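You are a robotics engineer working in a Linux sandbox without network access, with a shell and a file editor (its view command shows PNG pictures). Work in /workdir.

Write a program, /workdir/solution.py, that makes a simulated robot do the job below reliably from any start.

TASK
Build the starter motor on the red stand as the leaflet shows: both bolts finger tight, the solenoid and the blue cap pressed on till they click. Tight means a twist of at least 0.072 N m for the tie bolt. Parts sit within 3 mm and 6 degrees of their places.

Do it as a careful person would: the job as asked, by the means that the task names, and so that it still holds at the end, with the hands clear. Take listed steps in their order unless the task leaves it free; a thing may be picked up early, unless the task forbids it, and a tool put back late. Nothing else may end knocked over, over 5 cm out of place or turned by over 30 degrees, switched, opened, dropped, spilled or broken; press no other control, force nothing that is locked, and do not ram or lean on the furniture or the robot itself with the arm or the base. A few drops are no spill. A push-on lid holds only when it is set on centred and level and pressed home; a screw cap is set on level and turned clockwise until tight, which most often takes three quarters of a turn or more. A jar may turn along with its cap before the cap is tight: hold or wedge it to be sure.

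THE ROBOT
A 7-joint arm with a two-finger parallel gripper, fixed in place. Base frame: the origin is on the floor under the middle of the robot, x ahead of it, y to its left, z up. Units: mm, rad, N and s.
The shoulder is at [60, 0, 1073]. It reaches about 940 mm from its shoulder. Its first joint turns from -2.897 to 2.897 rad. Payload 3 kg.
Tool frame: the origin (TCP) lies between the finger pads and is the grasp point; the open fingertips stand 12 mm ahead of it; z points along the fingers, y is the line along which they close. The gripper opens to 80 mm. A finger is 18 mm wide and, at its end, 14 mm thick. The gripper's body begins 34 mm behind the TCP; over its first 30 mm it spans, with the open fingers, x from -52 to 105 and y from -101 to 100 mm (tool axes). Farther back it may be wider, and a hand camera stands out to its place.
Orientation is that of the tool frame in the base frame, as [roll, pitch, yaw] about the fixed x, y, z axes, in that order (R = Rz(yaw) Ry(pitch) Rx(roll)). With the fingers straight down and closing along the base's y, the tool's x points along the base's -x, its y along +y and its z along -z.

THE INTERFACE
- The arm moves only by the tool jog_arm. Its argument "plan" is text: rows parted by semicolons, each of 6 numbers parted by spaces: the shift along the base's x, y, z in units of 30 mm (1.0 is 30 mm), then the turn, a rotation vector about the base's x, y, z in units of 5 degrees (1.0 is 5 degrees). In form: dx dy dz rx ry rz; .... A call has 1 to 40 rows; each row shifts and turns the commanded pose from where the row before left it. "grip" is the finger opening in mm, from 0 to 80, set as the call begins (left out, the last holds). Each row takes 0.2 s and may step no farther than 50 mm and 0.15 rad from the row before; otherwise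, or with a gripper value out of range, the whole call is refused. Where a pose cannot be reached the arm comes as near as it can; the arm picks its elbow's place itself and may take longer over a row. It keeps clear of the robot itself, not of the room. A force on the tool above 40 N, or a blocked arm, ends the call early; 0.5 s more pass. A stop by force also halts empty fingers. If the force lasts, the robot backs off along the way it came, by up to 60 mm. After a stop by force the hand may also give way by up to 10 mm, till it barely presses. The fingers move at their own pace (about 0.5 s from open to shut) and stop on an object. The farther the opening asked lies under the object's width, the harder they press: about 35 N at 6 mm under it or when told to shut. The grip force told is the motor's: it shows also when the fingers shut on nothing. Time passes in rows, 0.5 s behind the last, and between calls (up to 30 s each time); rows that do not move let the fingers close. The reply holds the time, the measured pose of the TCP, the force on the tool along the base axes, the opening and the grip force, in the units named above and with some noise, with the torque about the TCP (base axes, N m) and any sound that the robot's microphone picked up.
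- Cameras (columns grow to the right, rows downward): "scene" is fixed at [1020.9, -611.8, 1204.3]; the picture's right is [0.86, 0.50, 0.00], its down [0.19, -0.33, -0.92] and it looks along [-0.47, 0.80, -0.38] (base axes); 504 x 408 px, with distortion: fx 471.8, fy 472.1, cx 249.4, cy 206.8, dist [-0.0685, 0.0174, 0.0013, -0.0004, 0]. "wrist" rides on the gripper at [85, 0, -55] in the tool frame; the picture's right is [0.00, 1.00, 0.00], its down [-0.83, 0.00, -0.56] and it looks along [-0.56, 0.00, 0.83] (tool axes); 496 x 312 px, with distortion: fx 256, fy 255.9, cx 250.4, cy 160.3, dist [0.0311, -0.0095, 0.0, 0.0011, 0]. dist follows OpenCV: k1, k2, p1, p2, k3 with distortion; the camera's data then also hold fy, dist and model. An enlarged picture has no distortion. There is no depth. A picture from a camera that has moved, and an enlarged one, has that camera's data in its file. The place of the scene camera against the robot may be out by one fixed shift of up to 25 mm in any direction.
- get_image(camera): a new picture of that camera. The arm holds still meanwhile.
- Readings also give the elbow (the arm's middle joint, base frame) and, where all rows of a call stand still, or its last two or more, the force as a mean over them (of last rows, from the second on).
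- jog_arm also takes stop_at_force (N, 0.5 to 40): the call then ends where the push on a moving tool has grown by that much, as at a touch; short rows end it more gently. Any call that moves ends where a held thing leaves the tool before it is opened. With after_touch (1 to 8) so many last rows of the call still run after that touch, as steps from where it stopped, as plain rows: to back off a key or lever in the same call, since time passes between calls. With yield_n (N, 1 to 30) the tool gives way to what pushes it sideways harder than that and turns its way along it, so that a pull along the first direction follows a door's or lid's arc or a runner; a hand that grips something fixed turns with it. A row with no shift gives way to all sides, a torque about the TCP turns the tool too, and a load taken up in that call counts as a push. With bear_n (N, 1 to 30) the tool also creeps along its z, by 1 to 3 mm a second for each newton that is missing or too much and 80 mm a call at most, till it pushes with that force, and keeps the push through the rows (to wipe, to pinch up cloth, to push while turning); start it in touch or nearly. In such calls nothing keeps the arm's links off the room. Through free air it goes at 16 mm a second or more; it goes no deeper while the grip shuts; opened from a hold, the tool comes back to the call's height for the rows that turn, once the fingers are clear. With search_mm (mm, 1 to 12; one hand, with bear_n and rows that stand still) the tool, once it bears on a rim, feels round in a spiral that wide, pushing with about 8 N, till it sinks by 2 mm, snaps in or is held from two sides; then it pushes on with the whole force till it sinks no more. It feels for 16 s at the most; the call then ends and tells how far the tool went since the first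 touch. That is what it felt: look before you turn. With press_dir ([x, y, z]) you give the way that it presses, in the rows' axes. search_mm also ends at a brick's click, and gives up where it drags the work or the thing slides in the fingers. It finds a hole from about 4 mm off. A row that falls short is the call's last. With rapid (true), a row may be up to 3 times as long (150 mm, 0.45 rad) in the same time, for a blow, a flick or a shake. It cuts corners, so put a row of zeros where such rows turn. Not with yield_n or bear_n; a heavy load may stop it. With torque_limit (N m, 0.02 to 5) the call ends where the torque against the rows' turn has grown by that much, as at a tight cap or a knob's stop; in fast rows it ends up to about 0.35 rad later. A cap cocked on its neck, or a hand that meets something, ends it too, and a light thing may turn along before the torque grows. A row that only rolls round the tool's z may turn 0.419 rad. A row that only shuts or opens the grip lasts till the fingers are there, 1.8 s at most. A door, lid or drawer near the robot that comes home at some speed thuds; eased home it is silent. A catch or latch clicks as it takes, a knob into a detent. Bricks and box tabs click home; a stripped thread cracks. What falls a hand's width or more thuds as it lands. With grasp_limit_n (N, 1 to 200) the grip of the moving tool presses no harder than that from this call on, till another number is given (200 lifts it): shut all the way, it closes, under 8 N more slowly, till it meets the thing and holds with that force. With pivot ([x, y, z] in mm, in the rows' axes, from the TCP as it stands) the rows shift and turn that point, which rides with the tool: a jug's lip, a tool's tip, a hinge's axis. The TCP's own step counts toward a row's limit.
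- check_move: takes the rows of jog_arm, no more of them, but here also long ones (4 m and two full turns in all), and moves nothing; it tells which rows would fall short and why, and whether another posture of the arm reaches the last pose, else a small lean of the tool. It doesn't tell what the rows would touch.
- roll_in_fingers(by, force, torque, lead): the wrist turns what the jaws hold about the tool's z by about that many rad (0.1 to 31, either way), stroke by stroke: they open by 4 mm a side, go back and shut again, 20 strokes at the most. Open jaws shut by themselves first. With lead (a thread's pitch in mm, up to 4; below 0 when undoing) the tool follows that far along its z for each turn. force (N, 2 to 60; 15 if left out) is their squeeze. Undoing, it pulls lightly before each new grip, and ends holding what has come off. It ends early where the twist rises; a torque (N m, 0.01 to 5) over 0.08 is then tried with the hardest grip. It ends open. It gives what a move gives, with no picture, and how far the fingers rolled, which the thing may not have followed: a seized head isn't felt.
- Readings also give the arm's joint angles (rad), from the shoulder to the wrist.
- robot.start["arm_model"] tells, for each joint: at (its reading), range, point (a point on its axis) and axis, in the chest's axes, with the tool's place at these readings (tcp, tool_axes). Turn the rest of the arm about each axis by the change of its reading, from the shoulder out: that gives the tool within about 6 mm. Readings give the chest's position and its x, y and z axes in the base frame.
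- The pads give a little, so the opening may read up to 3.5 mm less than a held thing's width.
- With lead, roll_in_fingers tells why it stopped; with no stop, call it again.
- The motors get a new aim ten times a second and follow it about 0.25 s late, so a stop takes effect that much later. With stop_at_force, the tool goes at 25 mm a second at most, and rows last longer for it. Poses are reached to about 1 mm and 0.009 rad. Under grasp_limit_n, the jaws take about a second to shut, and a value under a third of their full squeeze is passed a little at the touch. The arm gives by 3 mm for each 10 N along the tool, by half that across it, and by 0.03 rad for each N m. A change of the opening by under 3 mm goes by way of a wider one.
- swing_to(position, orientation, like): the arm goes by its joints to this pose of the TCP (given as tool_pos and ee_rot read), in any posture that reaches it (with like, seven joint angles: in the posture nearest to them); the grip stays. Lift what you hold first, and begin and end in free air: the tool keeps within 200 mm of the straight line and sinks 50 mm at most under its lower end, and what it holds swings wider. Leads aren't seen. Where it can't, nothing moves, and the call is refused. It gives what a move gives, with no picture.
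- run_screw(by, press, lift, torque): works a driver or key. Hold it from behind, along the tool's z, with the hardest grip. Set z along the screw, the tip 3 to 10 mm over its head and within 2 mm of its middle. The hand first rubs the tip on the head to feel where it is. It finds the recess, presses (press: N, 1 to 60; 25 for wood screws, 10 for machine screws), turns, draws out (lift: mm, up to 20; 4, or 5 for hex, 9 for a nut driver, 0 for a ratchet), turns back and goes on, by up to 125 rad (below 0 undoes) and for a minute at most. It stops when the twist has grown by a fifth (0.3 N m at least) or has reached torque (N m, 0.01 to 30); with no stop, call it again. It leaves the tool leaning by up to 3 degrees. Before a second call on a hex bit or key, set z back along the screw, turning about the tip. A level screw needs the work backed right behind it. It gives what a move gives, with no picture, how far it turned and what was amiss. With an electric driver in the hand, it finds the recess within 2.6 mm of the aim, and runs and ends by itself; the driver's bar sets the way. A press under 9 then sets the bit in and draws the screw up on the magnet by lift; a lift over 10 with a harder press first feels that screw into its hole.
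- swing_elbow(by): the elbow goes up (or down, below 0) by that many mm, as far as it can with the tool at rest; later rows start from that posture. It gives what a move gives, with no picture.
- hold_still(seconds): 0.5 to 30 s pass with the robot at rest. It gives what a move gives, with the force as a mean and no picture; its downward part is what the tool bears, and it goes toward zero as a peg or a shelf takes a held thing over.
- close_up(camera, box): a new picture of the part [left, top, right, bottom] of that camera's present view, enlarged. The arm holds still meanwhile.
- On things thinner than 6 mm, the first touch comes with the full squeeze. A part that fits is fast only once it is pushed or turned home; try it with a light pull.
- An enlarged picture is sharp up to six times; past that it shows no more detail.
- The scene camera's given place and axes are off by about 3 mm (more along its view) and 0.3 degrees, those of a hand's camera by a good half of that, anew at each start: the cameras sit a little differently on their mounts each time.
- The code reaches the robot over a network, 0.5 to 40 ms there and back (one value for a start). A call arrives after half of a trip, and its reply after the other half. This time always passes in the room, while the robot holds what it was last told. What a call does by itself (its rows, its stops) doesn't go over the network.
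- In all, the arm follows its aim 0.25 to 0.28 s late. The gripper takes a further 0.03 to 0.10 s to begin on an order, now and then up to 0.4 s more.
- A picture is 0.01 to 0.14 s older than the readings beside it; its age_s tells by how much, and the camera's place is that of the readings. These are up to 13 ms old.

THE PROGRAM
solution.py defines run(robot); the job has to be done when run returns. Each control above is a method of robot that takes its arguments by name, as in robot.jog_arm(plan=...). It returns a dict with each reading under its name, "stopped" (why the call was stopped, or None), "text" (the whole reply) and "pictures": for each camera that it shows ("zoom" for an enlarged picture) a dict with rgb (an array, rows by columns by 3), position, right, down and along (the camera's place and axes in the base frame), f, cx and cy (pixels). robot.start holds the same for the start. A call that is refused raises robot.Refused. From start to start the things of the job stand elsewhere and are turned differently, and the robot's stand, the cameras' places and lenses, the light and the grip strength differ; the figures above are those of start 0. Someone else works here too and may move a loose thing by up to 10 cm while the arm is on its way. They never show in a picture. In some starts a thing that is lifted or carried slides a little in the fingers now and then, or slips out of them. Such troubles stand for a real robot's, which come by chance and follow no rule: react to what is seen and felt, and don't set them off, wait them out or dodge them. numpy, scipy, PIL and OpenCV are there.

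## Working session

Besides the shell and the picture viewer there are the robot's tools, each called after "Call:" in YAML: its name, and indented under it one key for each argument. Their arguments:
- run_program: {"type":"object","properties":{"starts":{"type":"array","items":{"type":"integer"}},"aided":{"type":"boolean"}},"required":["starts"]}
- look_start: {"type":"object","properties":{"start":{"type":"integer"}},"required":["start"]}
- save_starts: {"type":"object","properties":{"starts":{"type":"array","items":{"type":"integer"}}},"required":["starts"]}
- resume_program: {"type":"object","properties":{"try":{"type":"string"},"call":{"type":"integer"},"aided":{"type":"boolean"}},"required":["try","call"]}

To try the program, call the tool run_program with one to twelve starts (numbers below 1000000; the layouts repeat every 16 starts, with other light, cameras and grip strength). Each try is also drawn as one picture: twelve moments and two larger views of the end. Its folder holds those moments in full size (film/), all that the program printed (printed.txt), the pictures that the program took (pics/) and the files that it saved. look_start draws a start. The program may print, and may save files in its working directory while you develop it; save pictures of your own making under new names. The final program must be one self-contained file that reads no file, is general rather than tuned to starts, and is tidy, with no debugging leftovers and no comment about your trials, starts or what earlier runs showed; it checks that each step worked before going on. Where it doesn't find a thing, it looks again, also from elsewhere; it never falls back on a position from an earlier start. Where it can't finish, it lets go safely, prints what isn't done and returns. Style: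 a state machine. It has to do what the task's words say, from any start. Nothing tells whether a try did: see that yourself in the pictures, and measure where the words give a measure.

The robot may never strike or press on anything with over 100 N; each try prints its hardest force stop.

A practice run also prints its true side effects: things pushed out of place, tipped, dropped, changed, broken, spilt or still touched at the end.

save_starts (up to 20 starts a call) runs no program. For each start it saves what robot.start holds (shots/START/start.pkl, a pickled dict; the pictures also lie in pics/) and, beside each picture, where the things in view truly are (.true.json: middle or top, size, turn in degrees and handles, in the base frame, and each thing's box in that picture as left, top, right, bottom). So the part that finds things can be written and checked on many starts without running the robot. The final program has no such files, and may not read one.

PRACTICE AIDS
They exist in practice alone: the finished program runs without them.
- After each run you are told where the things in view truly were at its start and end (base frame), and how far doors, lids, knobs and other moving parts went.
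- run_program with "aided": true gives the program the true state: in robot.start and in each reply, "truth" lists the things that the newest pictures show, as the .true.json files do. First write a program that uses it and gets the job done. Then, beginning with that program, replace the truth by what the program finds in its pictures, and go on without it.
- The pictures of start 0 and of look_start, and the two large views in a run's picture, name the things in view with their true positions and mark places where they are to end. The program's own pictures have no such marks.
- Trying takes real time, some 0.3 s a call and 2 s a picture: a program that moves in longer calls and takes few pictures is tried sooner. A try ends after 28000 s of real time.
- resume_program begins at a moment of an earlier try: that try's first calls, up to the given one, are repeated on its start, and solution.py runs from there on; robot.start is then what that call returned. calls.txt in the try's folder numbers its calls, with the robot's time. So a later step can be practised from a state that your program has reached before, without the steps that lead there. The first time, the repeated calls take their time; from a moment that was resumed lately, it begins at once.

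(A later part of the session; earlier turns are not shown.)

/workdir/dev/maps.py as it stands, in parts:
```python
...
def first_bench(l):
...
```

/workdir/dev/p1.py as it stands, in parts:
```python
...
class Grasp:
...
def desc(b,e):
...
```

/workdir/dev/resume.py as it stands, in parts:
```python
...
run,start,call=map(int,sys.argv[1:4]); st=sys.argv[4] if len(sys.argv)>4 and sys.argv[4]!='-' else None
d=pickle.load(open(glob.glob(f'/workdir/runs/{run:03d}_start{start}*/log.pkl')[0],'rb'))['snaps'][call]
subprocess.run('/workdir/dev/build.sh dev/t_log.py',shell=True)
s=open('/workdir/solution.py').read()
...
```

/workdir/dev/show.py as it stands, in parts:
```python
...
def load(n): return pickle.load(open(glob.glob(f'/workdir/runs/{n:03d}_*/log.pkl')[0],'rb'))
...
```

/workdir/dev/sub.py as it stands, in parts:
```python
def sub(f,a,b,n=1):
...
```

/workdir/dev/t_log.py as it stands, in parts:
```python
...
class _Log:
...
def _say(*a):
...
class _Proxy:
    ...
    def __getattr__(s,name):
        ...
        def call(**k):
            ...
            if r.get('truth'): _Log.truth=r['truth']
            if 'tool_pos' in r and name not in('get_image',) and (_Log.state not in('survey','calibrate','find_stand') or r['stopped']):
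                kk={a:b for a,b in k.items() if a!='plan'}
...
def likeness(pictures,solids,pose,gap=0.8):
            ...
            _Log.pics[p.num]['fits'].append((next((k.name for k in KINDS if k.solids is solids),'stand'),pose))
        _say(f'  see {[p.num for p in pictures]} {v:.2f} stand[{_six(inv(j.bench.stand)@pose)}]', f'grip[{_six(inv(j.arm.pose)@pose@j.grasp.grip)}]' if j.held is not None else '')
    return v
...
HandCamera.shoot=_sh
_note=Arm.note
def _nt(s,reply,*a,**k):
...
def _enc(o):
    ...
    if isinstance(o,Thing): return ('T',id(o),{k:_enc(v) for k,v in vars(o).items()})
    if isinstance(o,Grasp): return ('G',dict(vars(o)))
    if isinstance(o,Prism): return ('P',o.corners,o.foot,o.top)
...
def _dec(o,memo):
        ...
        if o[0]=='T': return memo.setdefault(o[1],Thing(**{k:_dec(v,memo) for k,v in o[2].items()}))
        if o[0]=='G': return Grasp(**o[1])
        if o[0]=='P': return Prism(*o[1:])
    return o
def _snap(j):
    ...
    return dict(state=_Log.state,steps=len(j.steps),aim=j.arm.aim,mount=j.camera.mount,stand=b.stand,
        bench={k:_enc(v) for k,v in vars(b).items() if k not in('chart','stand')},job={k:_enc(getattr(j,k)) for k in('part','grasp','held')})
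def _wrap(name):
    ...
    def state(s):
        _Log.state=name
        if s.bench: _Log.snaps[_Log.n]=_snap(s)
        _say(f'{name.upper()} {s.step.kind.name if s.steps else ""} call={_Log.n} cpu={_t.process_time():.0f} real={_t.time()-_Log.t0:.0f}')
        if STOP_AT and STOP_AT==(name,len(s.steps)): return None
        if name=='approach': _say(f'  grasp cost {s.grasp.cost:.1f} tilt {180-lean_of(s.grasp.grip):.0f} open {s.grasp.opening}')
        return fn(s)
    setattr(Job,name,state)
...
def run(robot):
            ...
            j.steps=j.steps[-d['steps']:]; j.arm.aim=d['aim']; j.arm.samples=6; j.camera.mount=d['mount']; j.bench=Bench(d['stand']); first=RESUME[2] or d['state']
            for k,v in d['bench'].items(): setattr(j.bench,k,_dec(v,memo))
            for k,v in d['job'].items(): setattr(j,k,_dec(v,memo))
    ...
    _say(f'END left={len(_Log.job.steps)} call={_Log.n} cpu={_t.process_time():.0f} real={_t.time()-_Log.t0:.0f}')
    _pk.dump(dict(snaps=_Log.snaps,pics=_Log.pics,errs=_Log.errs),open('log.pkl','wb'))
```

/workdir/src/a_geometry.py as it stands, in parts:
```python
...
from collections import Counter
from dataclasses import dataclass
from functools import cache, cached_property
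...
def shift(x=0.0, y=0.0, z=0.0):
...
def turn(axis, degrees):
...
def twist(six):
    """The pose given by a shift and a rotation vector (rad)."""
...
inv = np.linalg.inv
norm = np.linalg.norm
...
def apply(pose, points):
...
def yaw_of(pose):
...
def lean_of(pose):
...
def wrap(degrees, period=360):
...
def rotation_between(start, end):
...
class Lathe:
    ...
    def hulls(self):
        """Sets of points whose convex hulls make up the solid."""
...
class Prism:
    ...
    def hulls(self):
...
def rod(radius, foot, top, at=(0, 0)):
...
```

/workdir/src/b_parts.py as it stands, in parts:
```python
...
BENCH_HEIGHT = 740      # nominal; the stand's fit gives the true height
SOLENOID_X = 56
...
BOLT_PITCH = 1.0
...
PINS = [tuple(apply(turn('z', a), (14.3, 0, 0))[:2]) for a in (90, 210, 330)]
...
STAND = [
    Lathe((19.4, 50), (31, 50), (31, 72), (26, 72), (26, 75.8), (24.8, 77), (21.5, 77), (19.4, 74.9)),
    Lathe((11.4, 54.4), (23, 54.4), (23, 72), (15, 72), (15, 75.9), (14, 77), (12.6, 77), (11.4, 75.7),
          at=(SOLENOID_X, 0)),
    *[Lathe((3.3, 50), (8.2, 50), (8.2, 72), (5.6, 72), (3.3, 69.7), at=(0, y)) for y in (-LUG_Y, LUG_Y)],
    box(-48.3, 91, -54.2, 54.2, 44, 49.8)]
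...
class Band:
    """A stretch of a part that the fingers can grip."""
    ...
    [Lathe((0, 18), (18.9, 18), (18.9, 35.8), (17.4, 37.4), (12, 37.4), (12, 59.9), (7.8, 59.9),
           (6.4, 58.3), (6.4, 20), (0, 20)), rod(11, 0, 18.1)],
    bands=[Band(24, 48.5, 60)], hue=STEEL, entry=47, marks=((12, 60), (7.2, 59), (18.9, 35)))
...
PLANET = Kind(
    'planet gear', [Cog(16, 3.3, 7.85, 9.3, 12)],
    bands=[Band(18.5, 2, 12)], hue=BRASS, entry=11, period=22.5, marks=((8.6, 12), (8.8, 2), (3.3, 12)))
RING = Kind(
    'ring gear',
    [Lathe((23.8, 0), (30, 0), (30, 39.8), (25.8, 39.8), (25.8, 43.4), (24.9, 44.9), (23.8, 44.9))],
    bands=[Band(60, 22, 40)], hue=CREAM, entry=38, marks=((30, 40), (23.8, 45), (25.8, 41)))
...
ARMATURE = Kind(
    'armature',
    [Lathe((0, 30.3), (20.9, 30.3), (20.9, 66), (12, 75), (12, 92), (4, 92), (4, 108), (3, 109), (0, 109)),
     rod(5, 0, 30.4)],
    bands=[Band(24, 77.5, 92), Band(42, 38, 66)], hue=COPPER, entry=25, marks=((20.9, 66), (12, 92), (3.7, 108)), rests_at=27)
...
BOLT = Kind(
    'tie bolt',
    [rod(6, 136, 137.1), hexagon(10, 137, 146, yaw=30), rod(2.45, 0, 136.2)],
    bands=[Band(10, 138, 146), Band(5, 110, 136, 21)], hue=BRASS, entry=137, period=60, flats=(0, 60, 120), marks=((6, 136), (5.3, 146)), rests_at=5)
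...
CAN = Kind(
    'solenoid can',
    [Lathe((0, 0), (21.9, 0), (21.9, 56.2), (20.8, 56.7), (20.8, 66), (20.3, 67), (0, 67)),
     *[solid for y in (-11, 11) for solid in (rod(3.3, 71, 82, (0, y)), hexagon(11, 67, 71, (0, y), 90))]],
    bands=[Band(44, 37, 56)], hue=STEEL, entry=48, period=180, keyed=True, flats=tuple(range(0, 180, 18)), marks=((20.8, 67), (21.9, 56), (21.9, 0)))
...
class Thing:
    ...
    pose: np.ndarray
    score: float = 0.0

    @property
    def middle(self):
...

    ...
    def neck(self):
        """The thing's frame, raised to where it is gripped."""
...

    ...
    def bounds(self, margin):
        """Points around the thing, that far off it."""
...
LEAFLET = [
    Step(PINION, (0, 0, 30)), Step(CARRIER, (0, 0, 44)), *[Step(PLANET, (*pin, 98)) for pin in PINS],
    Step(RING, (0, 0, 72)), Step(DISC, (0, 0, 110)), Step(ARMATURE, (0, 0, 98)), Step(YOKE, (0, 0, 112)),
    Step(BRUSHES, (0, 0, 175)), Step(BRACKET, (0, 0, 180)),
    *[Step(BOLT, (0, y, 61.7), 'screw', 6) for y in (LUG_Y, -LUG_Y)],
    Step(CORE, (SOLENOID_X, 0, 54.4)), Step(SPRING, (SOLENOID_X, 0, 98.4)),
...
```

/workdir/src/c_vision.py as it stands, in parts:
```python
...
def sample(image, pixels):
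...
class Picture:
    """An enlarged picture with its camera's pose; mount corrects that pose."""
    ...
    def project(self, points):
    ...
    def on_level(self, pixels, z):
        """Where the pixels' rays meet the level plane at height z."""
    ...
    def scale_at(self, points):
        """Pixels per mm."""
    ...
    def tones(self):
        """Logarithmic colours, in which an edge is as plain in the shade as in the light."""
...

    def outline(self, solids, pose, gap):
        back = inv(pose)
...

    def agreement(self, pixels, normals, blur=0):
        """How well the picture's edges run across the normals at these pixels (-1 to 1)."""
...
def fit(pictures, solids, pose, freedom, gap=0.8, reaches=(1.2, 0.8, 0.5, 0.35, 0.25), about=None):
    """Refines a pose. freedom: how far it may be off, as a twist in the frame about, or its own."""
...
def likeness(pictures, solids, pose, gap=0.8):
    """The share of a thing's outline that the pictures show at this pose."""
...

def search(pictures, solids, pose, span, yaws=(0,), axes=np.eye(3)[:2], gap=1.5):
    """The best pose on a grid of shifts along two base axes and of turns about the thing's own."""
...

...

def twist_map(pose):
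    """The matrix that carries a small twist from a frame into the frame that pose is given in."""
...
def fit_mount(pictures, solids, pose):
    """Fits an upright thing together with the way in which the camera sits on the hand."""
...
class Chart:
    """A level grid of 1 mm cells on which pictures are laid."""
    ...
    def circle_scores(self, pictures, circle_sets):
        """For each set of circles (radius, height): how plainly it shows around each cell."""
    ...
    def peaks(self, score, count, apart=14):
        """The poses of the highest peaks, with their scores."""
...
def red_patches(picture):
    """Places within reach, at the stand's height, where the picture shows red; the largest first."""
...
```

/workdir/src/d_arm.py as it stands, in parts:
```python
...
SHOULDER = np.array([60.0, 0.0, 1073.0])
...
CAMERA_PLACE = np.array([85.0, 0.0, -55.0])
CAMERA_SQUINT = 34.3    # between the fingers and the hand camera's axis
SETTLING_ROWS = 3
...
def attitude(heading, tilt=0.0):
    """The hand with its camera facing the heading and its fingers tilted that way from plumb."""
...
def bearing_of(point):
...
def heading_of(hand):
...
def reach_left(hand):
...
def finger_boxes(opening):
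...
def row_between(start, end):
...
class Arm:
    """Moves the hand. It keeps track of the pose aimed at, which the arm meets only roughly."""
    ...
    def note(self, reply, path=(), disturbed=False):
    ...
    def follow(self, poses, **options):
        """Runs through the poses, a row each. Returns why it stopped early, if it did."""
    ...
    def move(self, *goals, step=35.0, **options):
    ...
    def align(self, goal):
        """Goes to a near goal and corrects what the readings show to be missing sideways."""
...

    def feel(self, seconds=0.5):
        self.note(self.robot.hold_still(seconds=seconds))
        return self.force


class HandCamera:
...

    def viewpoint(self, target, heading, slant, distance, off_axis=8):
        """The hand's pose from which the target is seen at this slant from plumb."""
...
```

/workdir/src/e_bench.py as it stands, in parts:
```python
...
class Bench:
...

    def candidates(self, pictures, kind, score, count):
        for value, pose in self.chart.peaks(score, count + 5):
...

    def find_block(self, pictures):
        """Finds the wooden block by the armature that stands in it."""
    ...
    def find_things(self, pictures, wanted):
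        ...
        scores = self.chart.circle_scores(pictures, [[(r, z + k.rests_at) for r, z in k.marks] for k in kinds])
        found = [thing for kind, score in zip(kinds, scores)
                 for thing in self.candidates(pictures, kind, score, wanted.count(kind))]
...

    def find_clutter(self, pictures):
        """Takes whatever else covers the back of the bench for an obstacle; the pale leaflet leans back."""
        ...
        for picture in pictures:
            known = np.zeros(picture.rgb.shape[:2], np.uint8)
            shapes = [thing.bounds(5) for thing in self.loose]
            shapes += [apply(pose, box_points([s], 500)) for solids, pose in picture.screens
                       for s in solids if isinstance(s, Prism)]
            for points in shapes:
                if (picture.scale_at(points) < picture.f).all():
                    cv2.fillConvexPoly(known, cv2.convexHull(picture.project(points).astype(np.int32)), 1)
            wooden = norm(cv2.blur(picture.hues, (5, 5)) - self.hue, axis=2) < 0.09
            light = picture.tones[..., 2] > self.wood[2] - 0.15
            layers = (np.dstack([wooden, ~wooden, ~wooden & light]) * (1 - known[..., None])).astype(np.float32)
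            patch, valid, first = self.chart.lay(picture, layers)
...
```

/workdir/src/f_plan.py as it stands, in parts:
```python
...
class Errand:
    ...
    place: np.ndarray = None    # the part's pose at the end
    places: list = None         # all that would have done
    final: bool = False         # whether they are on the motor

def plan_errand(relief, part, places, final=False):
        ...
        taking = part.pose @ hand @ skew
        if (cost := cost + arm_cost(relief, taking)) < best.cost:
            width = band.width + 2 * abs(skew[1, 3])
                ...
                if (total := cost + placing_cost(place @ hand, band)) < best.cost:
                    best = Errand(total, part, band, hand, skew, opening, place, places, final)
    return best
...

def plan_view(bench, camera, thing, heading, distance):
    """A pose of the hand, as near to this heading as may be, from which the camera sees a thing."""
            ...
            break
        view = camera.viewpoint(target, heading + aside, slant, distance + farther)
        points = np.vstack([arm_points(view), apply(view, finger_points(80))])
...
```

View /workdir/tmp/m.png

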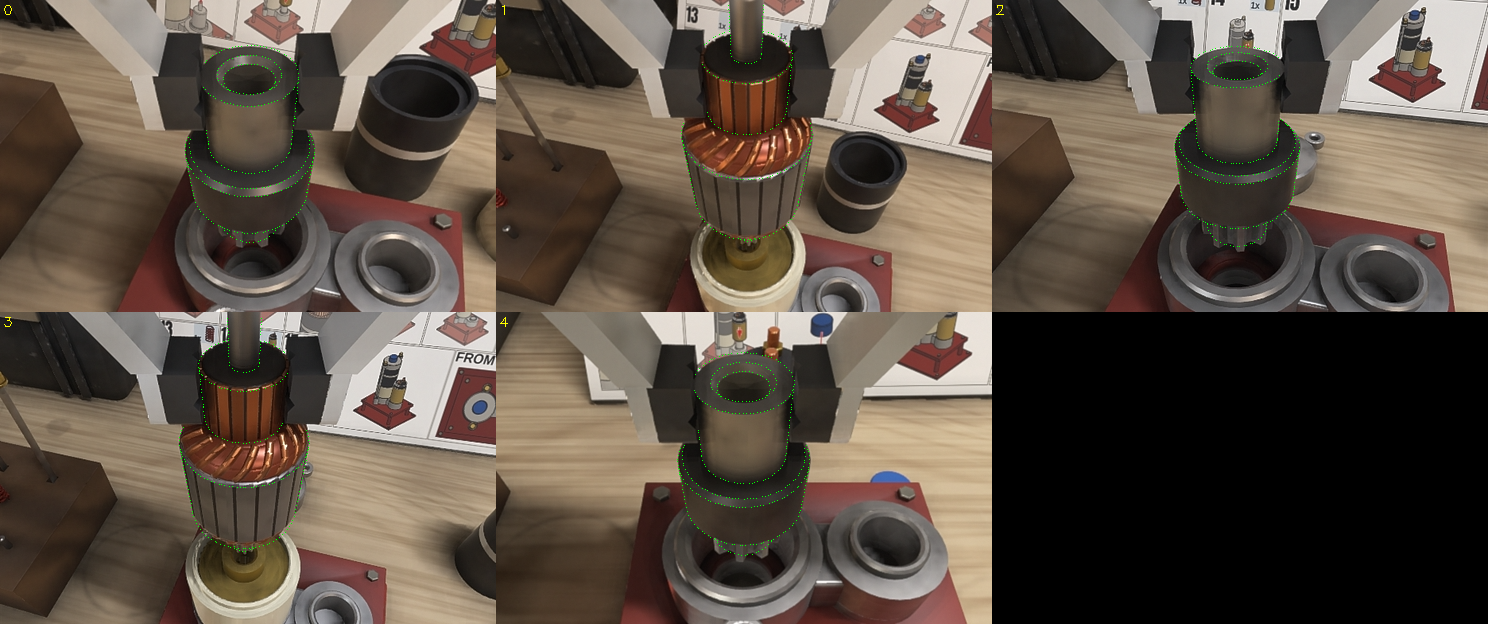

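```bash
cd /workdir && python3 - <<'E'
import sys; sys.path.insert(0,'dev')
from sub import sub
sub('src/b_parts.py','rod(11, 0, 18.1)','rod(12, 0, 18.1)')
f='src/c_vision.py'
s=open(f).read()
a=s.index('def search('); b=s.index('def twist_map')
s=s[:a]+'''LEVEL = np.eye(3)[:2]


def best_shift(pictures, solids, pose, span, axes=LEVEL, gap=1.5):
    """The best pose on a grid of shifts along two base axes, and before it its score."""
    steps = np.linspace(-span, span, max(21, int(span)) if span > 3 else 9 if span else 1)
    shifts = np.array(list(itertools.product(steps, steps))) @ axes
    total, count = np.zeros(len(shifts)), 10
    for picture in pictures:
        points, _, normals = picture.outline(solids, pose, gap)
        blur = picture.scale_at(pose[:3, 3]) * span / len(steps)
        pixels = picture.project(apply(pose, points) + shifts[:, None])
        total, count = total + picture.agreement(pixels, normals, blur).sum(1), count + len(points)
    return total.max() / count, shift(*shifts[total.argmax()]) @ pose


def best_of(scored):
    return max(scored, key=lambda option: option[0])


def search(pictures, solids, pose, span, yaws=(0,), axes=LEVEL, gap=1.5):
    """The best pose on a grid of shifts and of turns about the thing's own axis."""
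    return best_of(best_shift(pictures, solids, pose @ turn('z', yaw), span, axes, gap) for yaw in yaws)[1]


def find_near(pictures, kind, pose, span, gap=0.8):
    """The part of this kind that stands within span of the pose, however it is turned."""
    yaws = np.arange(0, kind.period or 1, 3.0)
    angular = kind.period and not kind.keyed and gap < 1
    body = kind.solids[:1] if kind.keyed else kind.solids[:2]
    pose = search(pictures, body, pose, span, yaws[::2] if angular else (0,), gap=2 * gap)
    if span > 5:
        pose = search(pictures, body, pose, span / 5, gap=2 * gap)
    if kind.keyed or angular:
        pose = search(pictures[:2], kind.solids, pose, 0.6 * (gap < 1), yaws[::1 + (gap > 1)], gap=3 * gap)
    pose = fit(pictures, kind.solids, pose, (2, 2, 0, 0, 0, 0.05 * bool(kind.period)), gap, (0.7, 0.4, 0.25))
    return Thing(kind, pose, likeness(pictures, kind.solids, pose, gap))


def find_fallen(pictures, kind, pose, span=4):
    """The part of this kind that lies or leans about as the pose says."""
    part = Thing(kind, search(pictures, kind.solids, pose, span, gap=2))
    if kind.period:
        part.pose = search(pictures, kind.solids, part.pose, 1.5, np.linspace(0, kind.period, 12, False), gap=2)
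    swing = min(0.15, 6 / kind.height)
    part.pose = fit(pictures, kind.solids, part.pose, (3, 3, 3, swing, swing, 0.1 * bool(kind.period)), 1.2,
                    (2.5, 2, 1.5, 1, 0.7, 0.4, 0.25), part.pose @ shift(z=kind.height / 2))
    part.score = likeness(pictures, kind.solids, part.pose)
    return part


'''+s[b:]
s=s.replace('''    def outline(self, solids, pose, gap):''','''    def mask(self, shapes):
        """The pixels that show the convex hulls of these sets of points."""
        mask = np.zeros(self.rgb.shape[:2], np.uint8)
        for points in shapes:
            if (self.scale_at(points) < self.f).all():
                cv2.fillConvexPoly(mask, cv2.convexHull(self.project(points).astype(np.int32)), 1)
        return mask

    def keep_new_edges(self, earlier, level, known):
        """Wipes out the edges that an earlier picture from here shows too, and those of known shapes."""
        pixels = np.dstack(np.indices(self.rgb.shape[:2])[::-1])
        there = earlier.project(self.on_level(pixels, level))
        old = np.maximum(sample(norm(earlier.edges, axis=2), there), self.mask(known) | ~earlier.holds(there))
        gain = norm(self.edges, axis=2) - cv2.dilate(old, np.ones((5, 5)))
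        self.edges = self.edges * np.clip(8 * gain - 0.4, 0, 1)[..., None]

    def outline(self, solids, pose, gap):''')
open(f,'w').write(s)

f='src/e_bench.py'
s=open(f).read()
s=s.replace('''            known = np.zeros(picture.rgb.shape[:2], np.uint8)
''','').replace('''            for points in shapes:
                if (picture.scale_at(points) < picture.f).all():
                    cv2.fillConvexPoly(known, cv2.convexHull(picture.project(points).astype(np.int32)), 1)
''','').replace("(1 - known[..., None])","(1 - picture.mask(shapes)[..., None])")
a=s.index('    def candidates('); b=s.index('    def find_block')
s=s[:a]+'''    def has_room_for(self, thing):
        taken = [(other.middle, other.kind.solids[0].radius) for other in self.loose]
        taken += [(apply(self.stand, (*solid.at, 0)), solid.radius) for solid in STAND[:-1]]
        return all(norm((thing.middle - place)[:2]) > 0.7 * (radius + thing.kind.solids[0].radius)
                   for place, radius in taken)

'''+s[b:]
a=s.index('        found = [thing for kind, score'); b=s.index('    def find_clutter')
s=s[:a]+'''        peaks = [(value, kind, pose) for kind, score in zip(kinds, scores)
                 for value, pose in self.chart.peaks(score, wanted.count(kind) + 6) if value > 0.2]
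        wanted, doubtful = list(wanted), []

        def admit(thing, least):
            if thing.score > least and thing.kind in wanted and self.has_room_for(thing):
                wanted.remove(thing.kind)
                self.loose.append(thing)

        for _, kind, pose in sorted(peaks, key=lambda peak: -peak[0]):
            pose[2, 3] = self.height + kind.rests_at if kind.rests_at else self.floors_at(pose[:3, 3])[0]
            guess = Thing(kind, pose)
            views = self.views_of(pictures, guess)[:3]
            if views and kind in wanted and self.has_room_for(guess) and self.hue_fits(views, guess):
                doubtful.append(find_near(views, kind, pose, 4, 1.5))
                admit(doubtful[-1], 0.62)
        for thing in sorted(doubtful, key=lambda thing: -thing.score):
            admit(thing, 0.28)

    def find_strays(self, picture, earlier, kind):
        """Poses in which a part of this kind would account for what is new in a picture; the best first."""
        known = [hull for thing in self.loose + self.fitted for hull in thing.hulls()]
        picture.keep_new_edges(earlier, self.height, known)
        picture.screens += [*self.fixtures(), *((thing.kind.solids[:1], thing.pose) for thing in self.fitted)]
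        scale = picture.f / (picture.eye[2] - self.height)
        news = cv2.GaussianBlur(norm(picture.edges, axis=2), (0, 0), scale * (kind.radius + kind.height / 5))
        _, amount, _, pixel = cv2.minMaxLoc(news)
        if amount < 0.015:
            return []
        found = []
        for floor in (self.height, self.height + 51):
            place = picture.on_level(pixel, floor + min(kind.radius, kind.height / 2))
            if self.floors_at(place)[0] > floor - 5:
                for rest in kind.rests:
                    yaws = np.linspace(0, 360, 16 + 2 * int(kind.height / 3), False) if abs(rest[2, 2]) < 0.99 else (0,)
                    found += [best_shift([picture], kind.solids, shift(*place[:2], floor) @ turn('z', yaw) @ rest,
                                         12 + kind.height / 4, gap=3) for yaw in yaws]
        return [Thing(kind, pose, score) for score, pose in sorted(found, key=lambda option: -option[0])[:8]
                if score > 0.1]

'''+s[b:]
open(f,'w').write(s)

f='src/d_arm.py'
sub(f,'''    def feel(self, seconds=0.5):
        self.note(self.robot.hold_still(seconds=seconds))
        return self.force
''','''    def raise_elbow(self):
        self.note(self.robot.swing_elbow(by=200), disturbed=True)
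''')
E
cat > src/g_job.py <<'E'
# ---------------------------------------------------------------------------- the job

def polar(bearing, radius, z):
    return apply(shift(*SHOULDER[:2]) @ turn('z', bearing), (radius, 0, z))


@dataclass
class Outlook:
    """A view of the bench from above."""
    hand: np.ndarray
    target: np.ndarray
    picture: Picture = None


def outlooks_over(bench, turned):
    """Views that cover the bench: a sweep from the robot's side, and one from over the far parts."""
    bearings = bearing_of(bench.stand[:3, 3]) + turned + np.arange(84, -85, -14)
    for sweep, aside, slant, middle, radii in ((bearings, 0, 14, 590, (410, 600, 820)),
                                               (bearings[::-1] + 7, 180, 0, 760, (660, 860))):
        for bearing in sweep:
            hand = viewpoint(polar(bearing, middle, bench.height), bearing + aside, slant, 465, 0)
            for target in (polar(bearing, radius, bench.height) for radius in radii):
                (x, y, _), (hand_x, _, _) = apply(inv(bench.stand), [target, hand[:3, 3]])
                if abs(x - 60) < 640 and abs(y) < 350 and hand_x > -470:
                    yield Outlook(hand, target)


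class Trouble(Exception):
    """The job cannot go on."""


class Job:
    """The state machine. Each state is a method that returns the next state."""

    def __init__(self, robot):
        self.robot = robot
        self.arm = Arm(robot)
        self.camera = HandCamera(robot, self.arm)
        self.steps = list(LEAFLET)
        self.tries = Counter()
        self.bench = self.errand = None
        self.held = None        # the part's pose in the hand
        self.views = []         # pictures of the part that is about to be taken
        self.outlooks = []      # the bench as it looked at first
        self.unsearched = []    # those outlooks from which a lost part has not been sought yet
        self.strays = []        # where and how it may lie

    def run(self, state):
        try:
            while state:
                state = state()
        except (Trouble, self.robot.Refused) as trouble:
            self.give_up(trouble)

    # ------------------------------------------------------------------------ helpers

    @property
    def step(self):
        return self.steps[0]

    @property
    def part(self):
        return self.errand.part

    @property
    def seat(self):
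        return self.bench.stand @ shift(*self.step.seat)

    def pin_offset(self):
        """How far the pin for a planet gear stands from its proper place."""
        if not self.errand.final or self.step.kind is not PLANET:
            return np.zeros(3)
        pins = apply(self.bench.fitted[1].pose, [(*pin, 54) for pin in PINS])
        return min(pins - self.seat[:3, 3], key=norm)

    def destination(self):
        """The hand's pose at which the part is let go, and how far above that it begins to engage."""
        errand = self.errand
        drop, entry = (errand.band.drop, self.part.kind.entry - self.step.proud) if errand.final else (0, 0)
        return shift(*self.pin_offset() + (0, 0, drop)) @ errand.place @ inv(self.held), entry - drop

    def above_part(self, hand, gap):
        """This pose of the hand, raised till the fingers are that far above the part."""
        return shift(z=self.part.top + gap - apply(hand, finger_points(self.errand.opening))[:, 2].min()) @ hand

    def holds(self):
        return self.arm.opening > max(2, self.errand.band.width - 5)

    def clicked(self):
        return 'snap' in self.arm.sounds or 'click' in self.arm.sounds

    def again(self, state, why, most):
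        self.tries[why] += 1
        if self.tries[why] > most:
            raise Trouble(why)
        return state

    def travel(self, goal, opening):
        """Takes the empty hand to the goal. The fingers move only once they are clear."""
        route = high_route(self.bench, self.arm.aim, goal)
        if len(route) > 1 and route[0][2, 3] > self.arm.aim[2, 3] and abs(opening - self.arm.opening) > 1:
            self.arm.move(route.pop(0))
        if self.arm.move(*route, grip=float(opening)):
            raise Trouble('the arm met something on its way')

    def look_at(self, thing, heading, distance, margin=8):
        """A picture of a thing, from as near to this side and distance as the arm allows."""
        view = plan_view(self.bench, thing, heading, distance)
        if view is None:
            raise Trouble(f'there is no view of the {thing.kind.name}')
        self.travel(view, 80)
        return self.shoot(thing, margin)

    def shoot(self, thing, margin=8):
        """A picture of a thing that knows what else may hide it."""
        picture = self.camera.shoot(thing.bounds(margin))
        picture.screens += self.bench.solids_near(thing.middle, 130, thing)
        return picture

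    def look_out(self, outlook):
        if norm((outlook.hand - self.arm.aim)[:3, 3]) > 5:
            self.travel(outlook.hand, 80)
        return self.camera.shoot(outlook.target, 2.5)

    def refit(self, pictures, thing, span=1.6):
        """Finds a part again that stands about where it was, and returns its likeness."""
        kind = thing.kind
        spins = kind.period and not kind.keyed
        yaws = np.arange(0, kind.period, 2.5) if spins else np.arange(-12, 13, 2) if kind.keyed else (0,)
        thing.pose = search(pictures, kind.solids, thing.pose, span, yaws)
        lean = 0.01 * (kind is not BOLT)
        freedom = (1, 1, 1, lean, lean, 0.05 * bool(kind.period))
        thing.pose = fit(pictures, kind.solids, thing.pose, freedom, about=thing.neck)
        return likeness(pictures, kind.solids, thing.pose)

    def straddle(self, bolt):
        """Sets the open fingers plumb around a bolt's head."""
        head, relief = apply(bolt.pose, (0, 0, BOLT.bands[0].low + 12.5)), self.bench.relief(bolt)
        hand = min((shift(*head) @ attitude(yaw_of(bolt.pose) + 30 + 60 * k) for k in range(6)),
                   key=lambda hand: arm_cost(relief, hand))
        self.travel(shift(z=15) @ hand, 18)
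        if self.arm.move(hand, step=3, stop_at_force=5) or self.arm.align(hand):
            raise Trouble("the fingers did not get around a bolt's head")

    def roll(self, turns, torque):
        """Turns a bolt in. Returns whether the twist rose to the torque, and how far the fingers rolled."""
        reply = self.robot.roll_in_fingers(by=float(2 * np.pi * turns), force=20, torque=torque, lead=BOLT_PITCH)
        self.arm.note(reply, disturbed=True)
        return 'torque asked' in (reply['stopped'] or ''), reply['fingers rolled'] / (2 * np.pi)

    # ------------------------------------------------------------------------ states: looking around

    def find_stand(self):
        scene = Picture(self.robot.get_image(camera='scene')['pictures']['scene'])
        for place in red_patches(scene) + red_patches(self.camera.whole):
            self.arm.move(viewpoint(place, bearing_of(place), 18, 380), grip=80)
            picture = self.camera.shoot(place, 1.7)
            chart = Chart(shift(*place[:2], BENCH_HEIGHT), (-160, 160), (-160, 160))
            scores = chart.circle_scores([picture], [((31, 72), (26, 75), (19.4, 75)), ((23, 72), (15, 75), (11.4, 76))])
            (_, motor), (_, solenoid) = (chart.peaks(score, 1)[0] for score in scores)
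            apart = (solenoid - motor)[:2, 3]
            if abs(norm(apart) - SOLENOID_X) < 5:
                self.bench = Bench(motor @ turn('z', np.degrees(np.arctan2(apart[1], apart[0]))))
                return self.calibrate
        return self.again(self.find_stand, 'the red stand was not found', 2)

    def calibrate(self):
        stand = self.bench.stand
        middle = apply(stand, (20, 0, 65))
        corners = apply(stand, list(itertools.product((-36, 84), (-50, 50), (60, 77))))
        pictures = []
        for aside, slant, distance in ((0, 15, 300), (-80, 25, 200), (0, 50, 280), (0, 60, 170), (0, 10, 150), (80, 25, 200), (165, 15, 200)):
            self.arm.move(viewpoint(middle, bearing_of(middle) + aside, slant, distance))
            pictures.append(self.camera.shoot(corners, 6 if pictures else 1.7))
        stand, self.camera.mount = fit_mount(pictures, STAND, stand)
        self.arm.rise(self.bench.height + 330 - self.arm.aim[2, 3])
        if likeness(pictures, STAND, stand) < 0.58:
            self.camera.mount = np.eye(4)
            return self.again(self.find_stand, 'the housing on the stand was not recognised', 2)
        self.bench = Bench(stand)
        self.bench.wood = np.median(pictures[0].tones.reshape(-1, 3), 0)
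        return self.survey

    def survey(self):
        bench = self.bench
        outlooks = list(outlooks_over(bench, 5 * self.tries['parts are missing']))
        for outlook in outlooks:
            outlook.picture = self.look_out(outlook)
        self.outlooks = self.outlooks or outlooks
        pictures = [outlook.picture for outlook in outlooks]
        if bench.block is None:
            bench.find_block(pictures)
        for picture in pictures:
            picture.screens += bench.fixtures()
        missing = Counter(step.kind for step in self.steps) - Counter(thing.kind for thing in bench.loose)
        bench.find_things(pictures, list(missing.elements()))
        if not bench.fitted:
            bench.find_clutter(pictures)
        if len(bench.loose) < len(self.steps) and not self.tries['parts are missing']:
            return self.again(self.survey, 'parts are missing', 3)
        return self.choose

    def lose(self):
        """The part is not where it was thought to be: it fell, or someone moved it."""
        if self.held is not None:
            self.part.pose, self.held = self.arm.pose @ self.held, None
            self.arm.grip(self.arm.opening + 10)
            self.arm.rise(40, step=8)
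        self.bench.loose.remove(self.part)
        self.unsearched = sorted(self.outlooks, key=lambda outlook: norm(outlook.target - self.part.middle))
        return self.again(self.scan, 'the part was lost', 8)

    def scan(self):
        """Looks at one more stretch of the bench for something that was not there at first."""
        if not self.unsearched:
            return self.choose
        outlook = self.unsearched.pop(0)
        self.strays = self.bench.find_strays(self.look_out(outlook), outlook.picture, self.part.kind)
        return self.examine if self.strays else self.scan

    def examine(self):
        """Looks closely at what may be the lost part."""
        likeliest = self.strays[0]
        self.bench.loose.append(likeliest)
        pictures = [self.look_at(likeliest, bearing_of(likeliest.middle) + aside, 190 + likeliest.kind.height / 2, 20)
                    for aside in (-20, 90)]
        self.bench.loose.remove(likeliest)
        part = max((find_fallen(pictures, stray.kind, stray.pose) for stray in self.strays), key=lambda part: part.score)
        if part.score < 0.33:
            return self.scan
        self.bench.loose.append(part)
        return self.choose

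    # ------------------------------------------------------------------------ states: taking a part

    def choose(self):
        """Decides which part to move next, how to hold it and where to take it."""
        bench = self.bench
        if all(thing.kind is not self.step.kind for thing in bench.loose):
            return self.again(self.survey, 'parts are missing', 3)
        errands = [plan_parking(bench, part) for part in walled_in(bench)] if self.step.kind is RING else []
        self.errand = next((errand for errand in errands if errand.part), None) or plan_step(bench, self.step)
        if not self.errand.part:
            raise Trouble('the hand cannot get at the part')
        return self.again(self.locate, 'the part was tried too often', 14)

    def locate(self):
        part, kind, errand = self.part, self.part.kind, self.errand
        distance = 160 + kind.height - kind.bands[0].low * part.stands
        self.views = [self.look_at(part, heading_of(part.pose @ errand.grip), min(distance, 230))]
        self.arm.raise_elbow()
        seen = find_near(self.views, kind, part.pose, 6) if part.stands else part
        if kind in (ARMATURE, BOLT) or lean_of(seen.pose) > 0.01:
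            pose = fit(self.views, kind.solids, seen.pose, (2, 2, 0, 0.03, 0.03, 0.05),
                       reaches=(1.5, 1, 0.6, 0.3), about=shift(*seen.neck[:3, 3]))
            seen = Thing(kind, pose, likeness(self.views, kind.solids, pose))
        if seen.score < 0.27:
            return self.lose
        part.pose = seen.pose
        self.errand = plan_fitting(self.bench, part, self.step) if errand.final else plan_parking(self.bench, part)
        return self.approach if self.errand.part else self.choose

    def approach(self):
        part, kind, errand = self.part, self.part.kind, self.errand
        self.travel(self.above_part(part.pose @ errand.grip @ errand.skew, 15), errand.opening)
        picture = self.shoot(part, 5)
        lean = 0.03 * (lean_of(part.pose) > 0.01)
        pose = fit([*self.views, picture], kind.solids, part.pose, (2, 2, 0.2, lean, lean, 0.05),
                   about=shift(*part.neck[:3, 3]))
        in_sight = len(picture.outline(kind.solids, pose, 1)[0]) > 3 * kind.radius
        if in_sight and likeness([picture], kind.solids, pose) < 0.12:
            return self.again(self.locate, 'the part was not where it had been seen', 4)
        part.pose = pose
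        return self.take

    def take(self):
        arm, part, errand = self.arm, self.part, self.errand
        hand = part.pose @ errand.grip @ errand.skew
        arm.align(self.above_part(hand, 5))
        if arm.move(hand, step=3, stop_at_force=5):
            part.balked.append(hand)
            return self.back_off
        arm.grip(0)
        if not self.holds() or arm.opening > errand.band.width + 3:
            return self.back_off
        x, _, z, _, tilt, _ = row_between(np.eye(4), inv(arm.pose) @ hand)
        self.held = twist((x, 0, z, 0, tilt, 0)) @ inv(errand.grip)
        sunk = -self.bench.relief(part).gap(part.pose[:3, 3], 0)
        if part.stands and sunk > 3:
            arm.move(shift(*part.pose[:3, 2] * (sunk + 3)) @ arm.aim, step=6)
        return self.carry

    def back_off(self):
        self.arm.grip(self.errand.opening)
        self.arm.move(self.above_part(self.arm.aim, 15), step=6)
        return self.again(self.locate, 'the part could not be gripped', 5)

    def carry(self):
        arm = self.arm
        home, entry = self.destination()
        goal = shift(z=entry + 8) @ home
        if self.holds():
            rows = low_route(self.bench, arm.aim, goal, self.part, self.held)
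            if arm.follow(rows + [goal] * SETTLING_ROWS) and self.holds():
                raise Trouble('the arm met something on its way')
        return self.check_grip if self.holds() else self.lose

    def check_grip(self):
        """Sees how the part lies in the fingers now: it may have turned or slid."""
        part, kind, hand = self.part, self.part.kind, self.arm.pose
        part.pose = hand @ self.held
        pictures = [self.shoot(part, 12)]
        if not self.holds():
            return self.lose
        part.pose = find_in_hand(pictures, part, hand)
        self.held = inv(hand) @ part.pose
        return self.insert

    # ------------------------------------------------------------------------ states: fitting a part

    def insert(self):
        arm, final = self.arm, self.errand.final
        home, entry = self.destination()
        left = entry + 4
        arm.align(shift(z=left) @ home)
        for _ in range(5 * self.holds()):
            heights = [left]
            while heights[-1] > (1.5 if final and self.part.kind is CAN or self.errand.band.drop * final else -5):
                heights.append(heights[-1] - (3 if 6 < heights[-1] < left - 8 else 1))
            touched = arm.follow([shift(z=height - left) @ arm.aim for height in heights[1:]], stop_at_force=8)
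            before = left = arm.pose[2, 3] - home[2, 3]
            if left < 1.2 or not (touched and final and self.holds()):
                break
            arm.follow([arm.aim] * 4, bear_n=10, search_mm=3, press_dir=[0, 0, -1])
            left = arm.pose[2, 3] - home[2, 3]
            if left < 2 or before - left < 0.7 or norm((arm.pose - home)[:2, 3]) > 3:
                break
        if not self.holds():
            return self.release if left < entry + 4 else self.lose
        if left > 2.5:
            arm.rise(entry + 8 - left, step=5)
            return self.again(self.check_grip, 'the part would not go in', 4)
        return self.release

    def release(self):
        arm, part, errand = self.arm, self.part, self.errand
        if norm(astray := self.pin_offset()[:2]) > 0.6 and self.holds():
            arm.move(shift(*-astray, 1.5) @ arm.aim, step=1)
        part.pose, part.balked, self.held = errand.place, [], None
        arm.grip(errand.band.width + (6 if errand.final and not errand.band.drop else 16))
        arm.move(self.above_part(arm.aim, 15 + errand.band.drop), step=5)
        return self.inspect if errand.final else self.choose

    def inspect(self):
        part, kind = self.part, self.part.kind
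        distance = 130 + kind.height - kind.bands[0].low
        pictures = [self.shoot(part), self.look_at(part, heading_of(self.arm.aim) + 50, distance)]
        if self.refit(pictures, part) < 0.25:
            return self.lose
        off = inv(self.seat) @ part.pose
        if kind is PLANET:
            x, y, _ = apply(inv(self.bench.stand), part.middle)
            swing = np.degrees(np.arctan2(y, x) - np.arctan2(*self.step.seat[1::-1]))
            self.bench.fitted[1].pose = self.bench.stand @ shift(*LEAFLET[1].seat) @ turn('z', swing)
        turned = abs(wrap(yaw_of(off), kind.period)) if kind.keyed else 0
        if (norm(off[:2, 3]) > (1.2 if kind is PLANET else 2.5) or off[2, 3] > self.step.proud + 1.6
                or max(turned, lean_of(off)) > 3.5):
            return self.again(self.locate, 'the part does not sit right', 3)
        return {'screw': self.run_down, 'press': self.press}.get(self.step.fastening, self.tick_off)

    def run_down(self):
        """Screws a bolt in till just short of the bracket, which one tight bolt alone would tip."""
        bolt = self.part
        gap = (inv(self.seat) @ bolt.pose)[2, 3]
        if gap < 0.6:
            return self.tighten if self.bench.fitted[-1].kind is BOLT else self.tick_off
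        self.straddle(bolt)
        _, turns = self.roll(min((gap - 0.25) / BOLT_PITCH, 4), 0.08)
        self.arm.rise(18, step=6)
        pictures = [self.shoot(bolt)]
        trials = [Thing(BOLT, shift(z=-sunk) @ bolt.pose) for sunk in np.arange(turns * BOLT_PITCH, -0.5, -1)]
        bolt.pose = max(trials, key=lambda trial: self.refit(pictures, trial, 0.6)).pose
        return self.again(self.run_down, 'the bolt does not go in', 7)

    def tighten(self):
        """Tightens the two bolts in turn, till neither gives any more."""
        done = self.tries['the bolts do not come tight']
        torque = (0.06, 0.14)[done] if done < 2 else 0.1
        firm = done >= 2
        for bolt in (self.bench.fitted[-1], self.part):
            self.straddle(bolt)
            reached, turns = self.roll(0.3 if done == 1 else 0.6, torque)
            firm = firm and reached and turns < 0.05
            self.arm.rise(18, step=6)
            self.refit([self.shoot(bolt)], bolt, 0.6)
        return self.tick_off if firm else self.again(self.tighten, 'the bolts do not come tight', 6)

    def press(self):
        """Presses on the part with the shut fingertips till it clicks."""
        arm, part = self.arm, self.part
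        if not self.clicked():
            top, relief = shift(*part.middle[:2], part.top), self.bench.relief(part)
            hand = min((top @ attitude(yaw_of(self.seat) + side, tilt) @ shift(-6 * np.sign(tilt), 0, -12)
                        for side in (0, 180) for tilt in range(-30, 31, 10)), key=lambda hand: arm_cost(relief, hand))
            self.travel(shift(z=8) @ hand, 0)
            if arm.rise(-20, step=1.2, stop_at_force=4):
                arm.rise(-7, step=1.5)
            arm.rise(25, step=5)
        return self.tick_off if self.clicked() else self.again(self.locate, 'the part does not click', 3)

    def tick_off(self):
        self.bench.loose.remove(self.part)
        self.bench.fitted.append(self.part)
        self.steps.pop(0)
        self.tries.clear()
        self.arm.sounds = ''
        return self.choose if self.steps else self.finish

    def finish(self):
        self.arm.rise(80)
        print('The starter motor is built.')

    def give_up(self, trouble):
        print('Not done:', trouble, self.step.kind.name)


def run(robot):
    job = Job(robot)
    job.run(job.find_stand)
E
python3 - <<'E'
import sys; sys.path.insert(0,'dev')
from sub import sub
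f='src/d_arm.py'
s=open(f).read(); a=s.index('    def viewpoint(self')
s=s[:a].rstrip()+'''


def viewpoint(target, heading, slant, distance, off_axis=8):
    """The hand's pose from which the camera sees the target at this slant from plumb."""
    hand = attitude(heading, slant + off_axis - CAMERA_SQUINT)
    eye = np.asarray(target) - attitude(heading, slant)[:3, 2] * distance
    return shift(*(eye - apply(hand, CAMERA_PLACE))) @ hand


'''
open(f,'w').write(s)
sub('src/f_plan.py','plan_view(bench, camera, thing','plan_view(bench, thing'); sub('src/f_plan.py','camera.viewpoint','viewpoint')
sub('src/b_parts.py',"    score: float = 0.0\n","    score: float = 0.0\n    balked: list = field(default_factory=list)      # poses in which the hand did not get to it\n")
sub('src/a_geometry.py','import dataclass','import dataclass, field')
sub('src/f_plan.py','''        if (cost := cost + arm_cost(relief, taking)) < best.cost:''','''        cost += 20 * sum(norm(rotation_between(taking, balked)) < 0.2 for balked in part.balked)
        if (cost := cost + arm_cost(relief, taking)) < best.cost:''')
sub('src/f_plan.py','''    places: list = None         # all that would have done
    final: bool = False         # whether they are on the motor''','''    final: bool = False         # whether that is on the motor''')
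sub('src/f_plan.py','opening, place, places, final','opening, place, final')
sub('src/c_vision.py','def twist_map','''def find_in_hand(pictures, part, hand):
    """The pose of a part in the fingers, in which it may have spun, slid down or swung."""
    kind, up, across = part.kind, np.array([0.0, 0.0, 1.0]), hand[:3, 1]
    yaws = np.arange(-12, 13, 3) if kind.period and kind is not CAN else (0,)
    if kind is BOLT:
        yaws = np.arange(-30, 30, 6)
    spin = 0.03 * bool(kind.period)
    pose = search(pictures, kind.solids, shift(z=-5) @ part.pose, 7, yaws, np.array([up, 0.2 * across]))
    pose = fit(pictures, kind.solids, pose, (0.5, 0.5, 0.5, 0.01, 0.01, spin), about=shift(*hand[:3, 3]))
    found = [(likeness(pictures, kind.solids, pose), pose)]
    if found[0][0] < 0.42:
        swings = [best_shift(pictures, kind.solids, hand @ turn('y', tilt) @ inv(hand) @ part.pose, 9,
                             np.array([up, 0.6 * np.cross(across, up)]))
                  for tilt in np.arange(-30, 30, min(4, 150 / kind.height))]
        for _, pose in sorted(swings, key=lambda swing: -swing[0])[:4]:
            pose = search(pictures, kind.solids, pose, 0, yaws)
            pose = fit(pictures, kind.solids, pose, (1, 1, 1, 0.02, 0.04, 0.02), about=hand)
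            found.append((likeness(pictures, kind.solids, pose) - 0.07, pose))
    return best_of(found)[1]


def twist_map''')
# dev tail
f='dev/t_log.py'
sub(f,"j.grasp.grip","j.errand.grip")
sub(f,"if isinstance(o,Grasp): return ('G',dict(vars(o)))","if isinstance(o,Errand): return ('G',{k:_enc(v) for k,v in vars(o).items()})\n    if isinstance(o,Band): return ('B',dict(vars(o)))")
sub(f,"if o[0]=='G': return Grasp(**o[1])","if o[0]=='G': return Errand(**{k:_dec(v,memo) for k,v in o[1].items()})\n        if o[0]=='B': return Band(**o[1])")
sub(f,"for k in('part','grasp','held')","for k in('errand','held')")
sub(f,"if k not in('chart','stand')}","if k not in('chart','stand','clutter')},clutter=_z.compress(b.clutter.tobytes())")
sub(f,"""print""","print")
sub(f,"""if name=='approach': _say(f'  grasp cost {s.grasp.cost:.1f} tilt {180-lean_of(s.grasp.grip):.0f} open {s.grasp.opening}')
        return fn(s)""","""e=s.errand
        if name=='approach': _say(f'  {e.part.kind.name} cost {e.cost:.1f} tilt {180-lean_of(e.grip):.0f} lean {180-lean_of(e.part.pose@e.grip):.0f} open {e.opening} skew {lean_of(e.skew):.0f},{e.skew[1,3]:.0f} {"" if e.final else "PARK"}')
        r=fn(s)
        if name=='scan' and s.strays: _say('  strays',[(round(t.score,2),apply(inv(s.bench.stand),t.middle).round().astype(int).tolist(),round(lean_of(t.pose))) for t in s.strays[:4]])
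        if name=='survey': _say('  found',len(s.bench.loose),[(t.kind.name[:9],round(t.score,2)) for t in s.bench.loose if 0<t.score<0.5])
        return r""")
sub(f,"if s.bench: _Log","if s.bench and name!='scan': _Log")
sub(f,"not in('survey','calibrate','find_stand')","not in('survey','calibrate','find_stand','scan')")
sub(f,"            for k,v in d['bench'].items()","""            j.bench.clutter=np.frombuffer(_z.decompress(d['clutter']),np.uint8).reshape(j.bench.clutter.shape).copy()
            j.outlooks=[Outlook(h,t,_unpack(p)) for h,t,p in d['outlooks']]
            for k,v in d['bench'].items()""")
sub(f,"errs=_Log.errs)","errs=_Log.errs,outlooks=[(o.hand,o.target,_pack(o.picture)) for o in _Log.job.outlooks],scans=_Log.scans)")
sub(f,"_note=Arm.note","""def _pack(p): return dict(jpg=cv2.imencode('.jpg',p.rgb,[1,90])[1].tobytes(),f=p.f,middle=p.middle,pose=p.pose,told=p.told,hand=p.screens[0][1])
def _unpack(d):
    T=d['told']; return Picture(dict(rgb=cv2.imdecode(np.frombuffer(d['jpg'],np.uint8),1),f=d['f'],cx=d['middle'][0],cy=d['middle'][1],position=T[:3,3],right=T[:3,0],down=T[:3,1],along=T[:3,2]),inv(T)@d['pose'],[(finger_boxes(80),d['hand'])])
_fs=Bench.find_strays; _Log.scans=[]
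def _fs2(s,p,e,k):
    _Log.scans.append((_Log.n,_pack(p),[o.picture for o in _Log.job.outlooks].index(e),k.name)); return _fs(s,p,e,k)
Bench.find_strays=_fs2
_note=Arm.note""")
sub('dev/resume.py',"""d=pickle.load(open(glob.glob(f'/workdir/runs/{run:03d}_start{start}*/log.pkl')[0],'rb'))['snaps'][call]""","""D=pickle.load(open(glob.glob(f'/workdir/runs/{run:03d}_start{start}*/log.pkl')[0],'rb')); d=D['snaps'][call]; d['outlooks']=D['outlooks']""")
E
cd dev; cat > p4.py <<'E'
from p1 import *
import cProfile,pstats
def go():
  for l in map(int,sys.argv[1:]):
    b=first_bench(l); t0=time.time(); O=list(outlooks_over(b,0)); print('layout',l,len(O),min(reach_left(o.hand) for o in O)); hand=O[-1].hand
    for st in LEAFLET:
        if st.kind is RING: print('walled',[t.kind.name for t in walled_in(b)])
        if not any(t.kind is st.kind for t in b.loose): b.fitted.append(b.fitted[-1]); continue
        e=plan_step(b,st); t=e.part; h=t.pose@e.grip@e.skew
        v=plan_view(b,t,heading_of(h),170); H=high_route(b,hand,v)
        goal=shift(z=st.kind.entry+8)@e.place@e.grip
        R=low_route(b,h,goal,t,inv(e.grip))
        t.pose=e.place; hand=plan_view(b,t,heading_of(goal)+50,140)
        print(st.kind.name,desc(b,e),e.final,'view z',round(v[2,3]-740),'dh',round(heading_of(v)-heading_of(h)),'reach',round(min(map(reach_left,R))),[round((p@inv(e.grip))[2,3]-740) for p in R[::3]],max(norm(rotation_between(*q)) for q in itertools.pairwise(R)).round(2))
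        b.loose.remove(t); b.fitted.append(t)
    print(time.time()-t0)
cProfile.run('go()','/tmp/prof'); pstats.Stats('/tmp/prof').sort_stats('cumtime').print_stats('src',10)
E
python3 p4.py 2 | cut -c1-220
```

```text
layout 2 37 18.0
pinion drive c=34 tilt=25 hd=23 roll=6 aside=0 z=67 op=14 True view z 149 dh 0 reach 7 [4, 36, 41, 74, 86, 70, 93, 93, 93, 93, 85] 0.02
planet carrier c=3 tilt=-0 hd=23 roll=0 aside=0 z=54 op=14 True view z 142 dh 0 reach 46 [9, 9, 9, 9, 16, 77, 105, 105] 0.05
planet gear c=6 tilt=-10 hd=8 roll=0 aside=0 z=15 op=14 True view z 102 dh 0 reach 48 [9, 9, 9, 9, 40, 87, 124, 124, 117] 0.04
planet gear c=18 tilt=-0 hd=-53 roll=0 aside=0 z=17 op=14 True view z 104 dh 0 reach 50 [3, 29, 51, 57, 57, 19, 14, 67, 73, 120, 126, 126, 126] 0.11
planet gear c=26 tilt=-30 hd=54 roll=0 aside=0 z=20 op=14 True view z 91 dh -40 reach 2 [4, 44, 65, 116, 118, 100, 101, 65, 17, 15, 26, 52, 54, 53, 116, 127, 127, 117] 0.09
walled []
ring gear c=3 tilt=-0 hd=23 roll=0 aside=0 z=34 op=14 True view z 122 dh 0 reach 22 [9, 12, 12, 9, 15, 9, 50, 112, 126, 126, 126] 0.06
bearing disc c=10 tilt=-0 hd=23 roll=0 aside=0 z=20 op=14 True view z 108 dh 0 reach 43 [9, 9, 9, 9, 9, 9, 27, 86, 132, 132, 125] 0.03
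armature c=5 tilt=-0 hd=23 roll=0 aside=0 z=90 op=14 True view z 206 dh 0 reach 14 [31, 64, 68, 68, 65, 9, 9, 14, 65, 128, 139, 139] 0.03
field yoke c=14 tilt=-20 hd=-22 roll=0 aside=0 z=68 op=14 True view z 154 dh 0 reach 27 [10, 12, 61, 83, 106, 170, 227, 227, 227, 227, 226, 226, 226, 211, 182] 0.09
brush ring c=10 tilt=10 hd=38 roll=0 aside=0 z=23 op=14 True view z 107 dh 0 reach 3 [9, 9, 9, 10, 67, 130, 192, 223, 223, 223, 207] 0.01
rear bracket c=4 tilt=-0 hd=15 roll=0 aside=0 z=31 op=14 True view z 120 dh 0 reach 42 [9, 9, 9, 9, 9, 66, 129, 193, 223, 223, 223] 0.09
tie bolt c=4 tilt=-0 hd=23 roll=0 aside=0 z=150 op=14 True view z 243 dh 0 reach 25 [10, 52, 68, 62, 9, 23, 16, 32, 95, 158, 214, 214] 0.05
tie bolt c=4 tilt=-0 hd=22 roll=0 aside=0 z=150 op=14 True view z 245 dh 0 reach 29 [10, 55, 88, 88, 88, 55, 9, 9, 9, 23, 56, 118, 181, 214, 213] 0.04
solenoid core c=22 tilt=35 hd=73 roll=0 aside=0 z=47 op=14 True view z 128 dh 0 reach 10 [9, 9, 9, 9, 59, 93, 93] 0.05
return spring c=13 tilt=40 hd=73 roll=0 aside=0 z=24 op=14 True view z 154 dh 0 reach -2 [55, 76, 79, 77, 21, 9, 16, 75, 138, 174, 229, 229, 229, 197, 150, 118] 0.07
solenoid can c=12 tilt=35 hd=70 roll=0 aside=0 z=52 op=14 True view z 137 dh 0 reach 13 [10, 11, 12, 12, 12, 19, 79, 141, 203, 214, 214, 209, 162, 128] 0.07
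blue cap c=9 tilt=20 hd=23 roll=0 aside=0 z=16 op=14 True view z 102 dh 0 reach 25 [9, 9, 10, 10, 28, 91, 154, 217, 227, 227, 218] 0.07
36.583735942840576
Tue Dec 22 18:18:15 2026    /tmp/prof

         22096455 function calls (22092216 primitive calls) in 36.601 seconds

   Ordered by: cumulative time
   List reduced from 318 to 92 due to restriction <'src'>
   List reduced from 92 to 10 due to restriction <10>

   ncalls  tottime  percall  cumtime  percall filename:lineno(function)
       25    0.055    0.002   17.065    0.683 /workdir/src/f_plan.py:130(plan_fitting)
       26    1.262    0.049   16.941    0.652 /workdir/src/f_plan.py:92(plan_errand)
       17    0.046    0.003   15.668    0.922 /workdir/src/f_plan.py:212(low_route)
       17    0.000    0.000   13.817    0.813 /workdir/src/f_plan.py:147(plan_step)
    25077    2.862    0.000   13.026    0.001 /workdir/src/d_arm.py:40(posture)
       38    0.000    0.000   12.825    0.338 /workdir/src/f_plan.py:150(<genexpr>)
      340    0.060    0.000   11.574    0.034 /workdir/src/f_plan.py:197(lowest_heights)
    55383    0.241    0.000   10.822    0.000 /workdir/src/f_plan.py:31(arm_cost)
   106217    5.789    0.000    8.424    0.000 /workdir/src/e_bench.py:28(gaps)
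    13342    0.073    0.000    7.659    0.001 /workdir/src/f_plan.py:19(arm_points)
```

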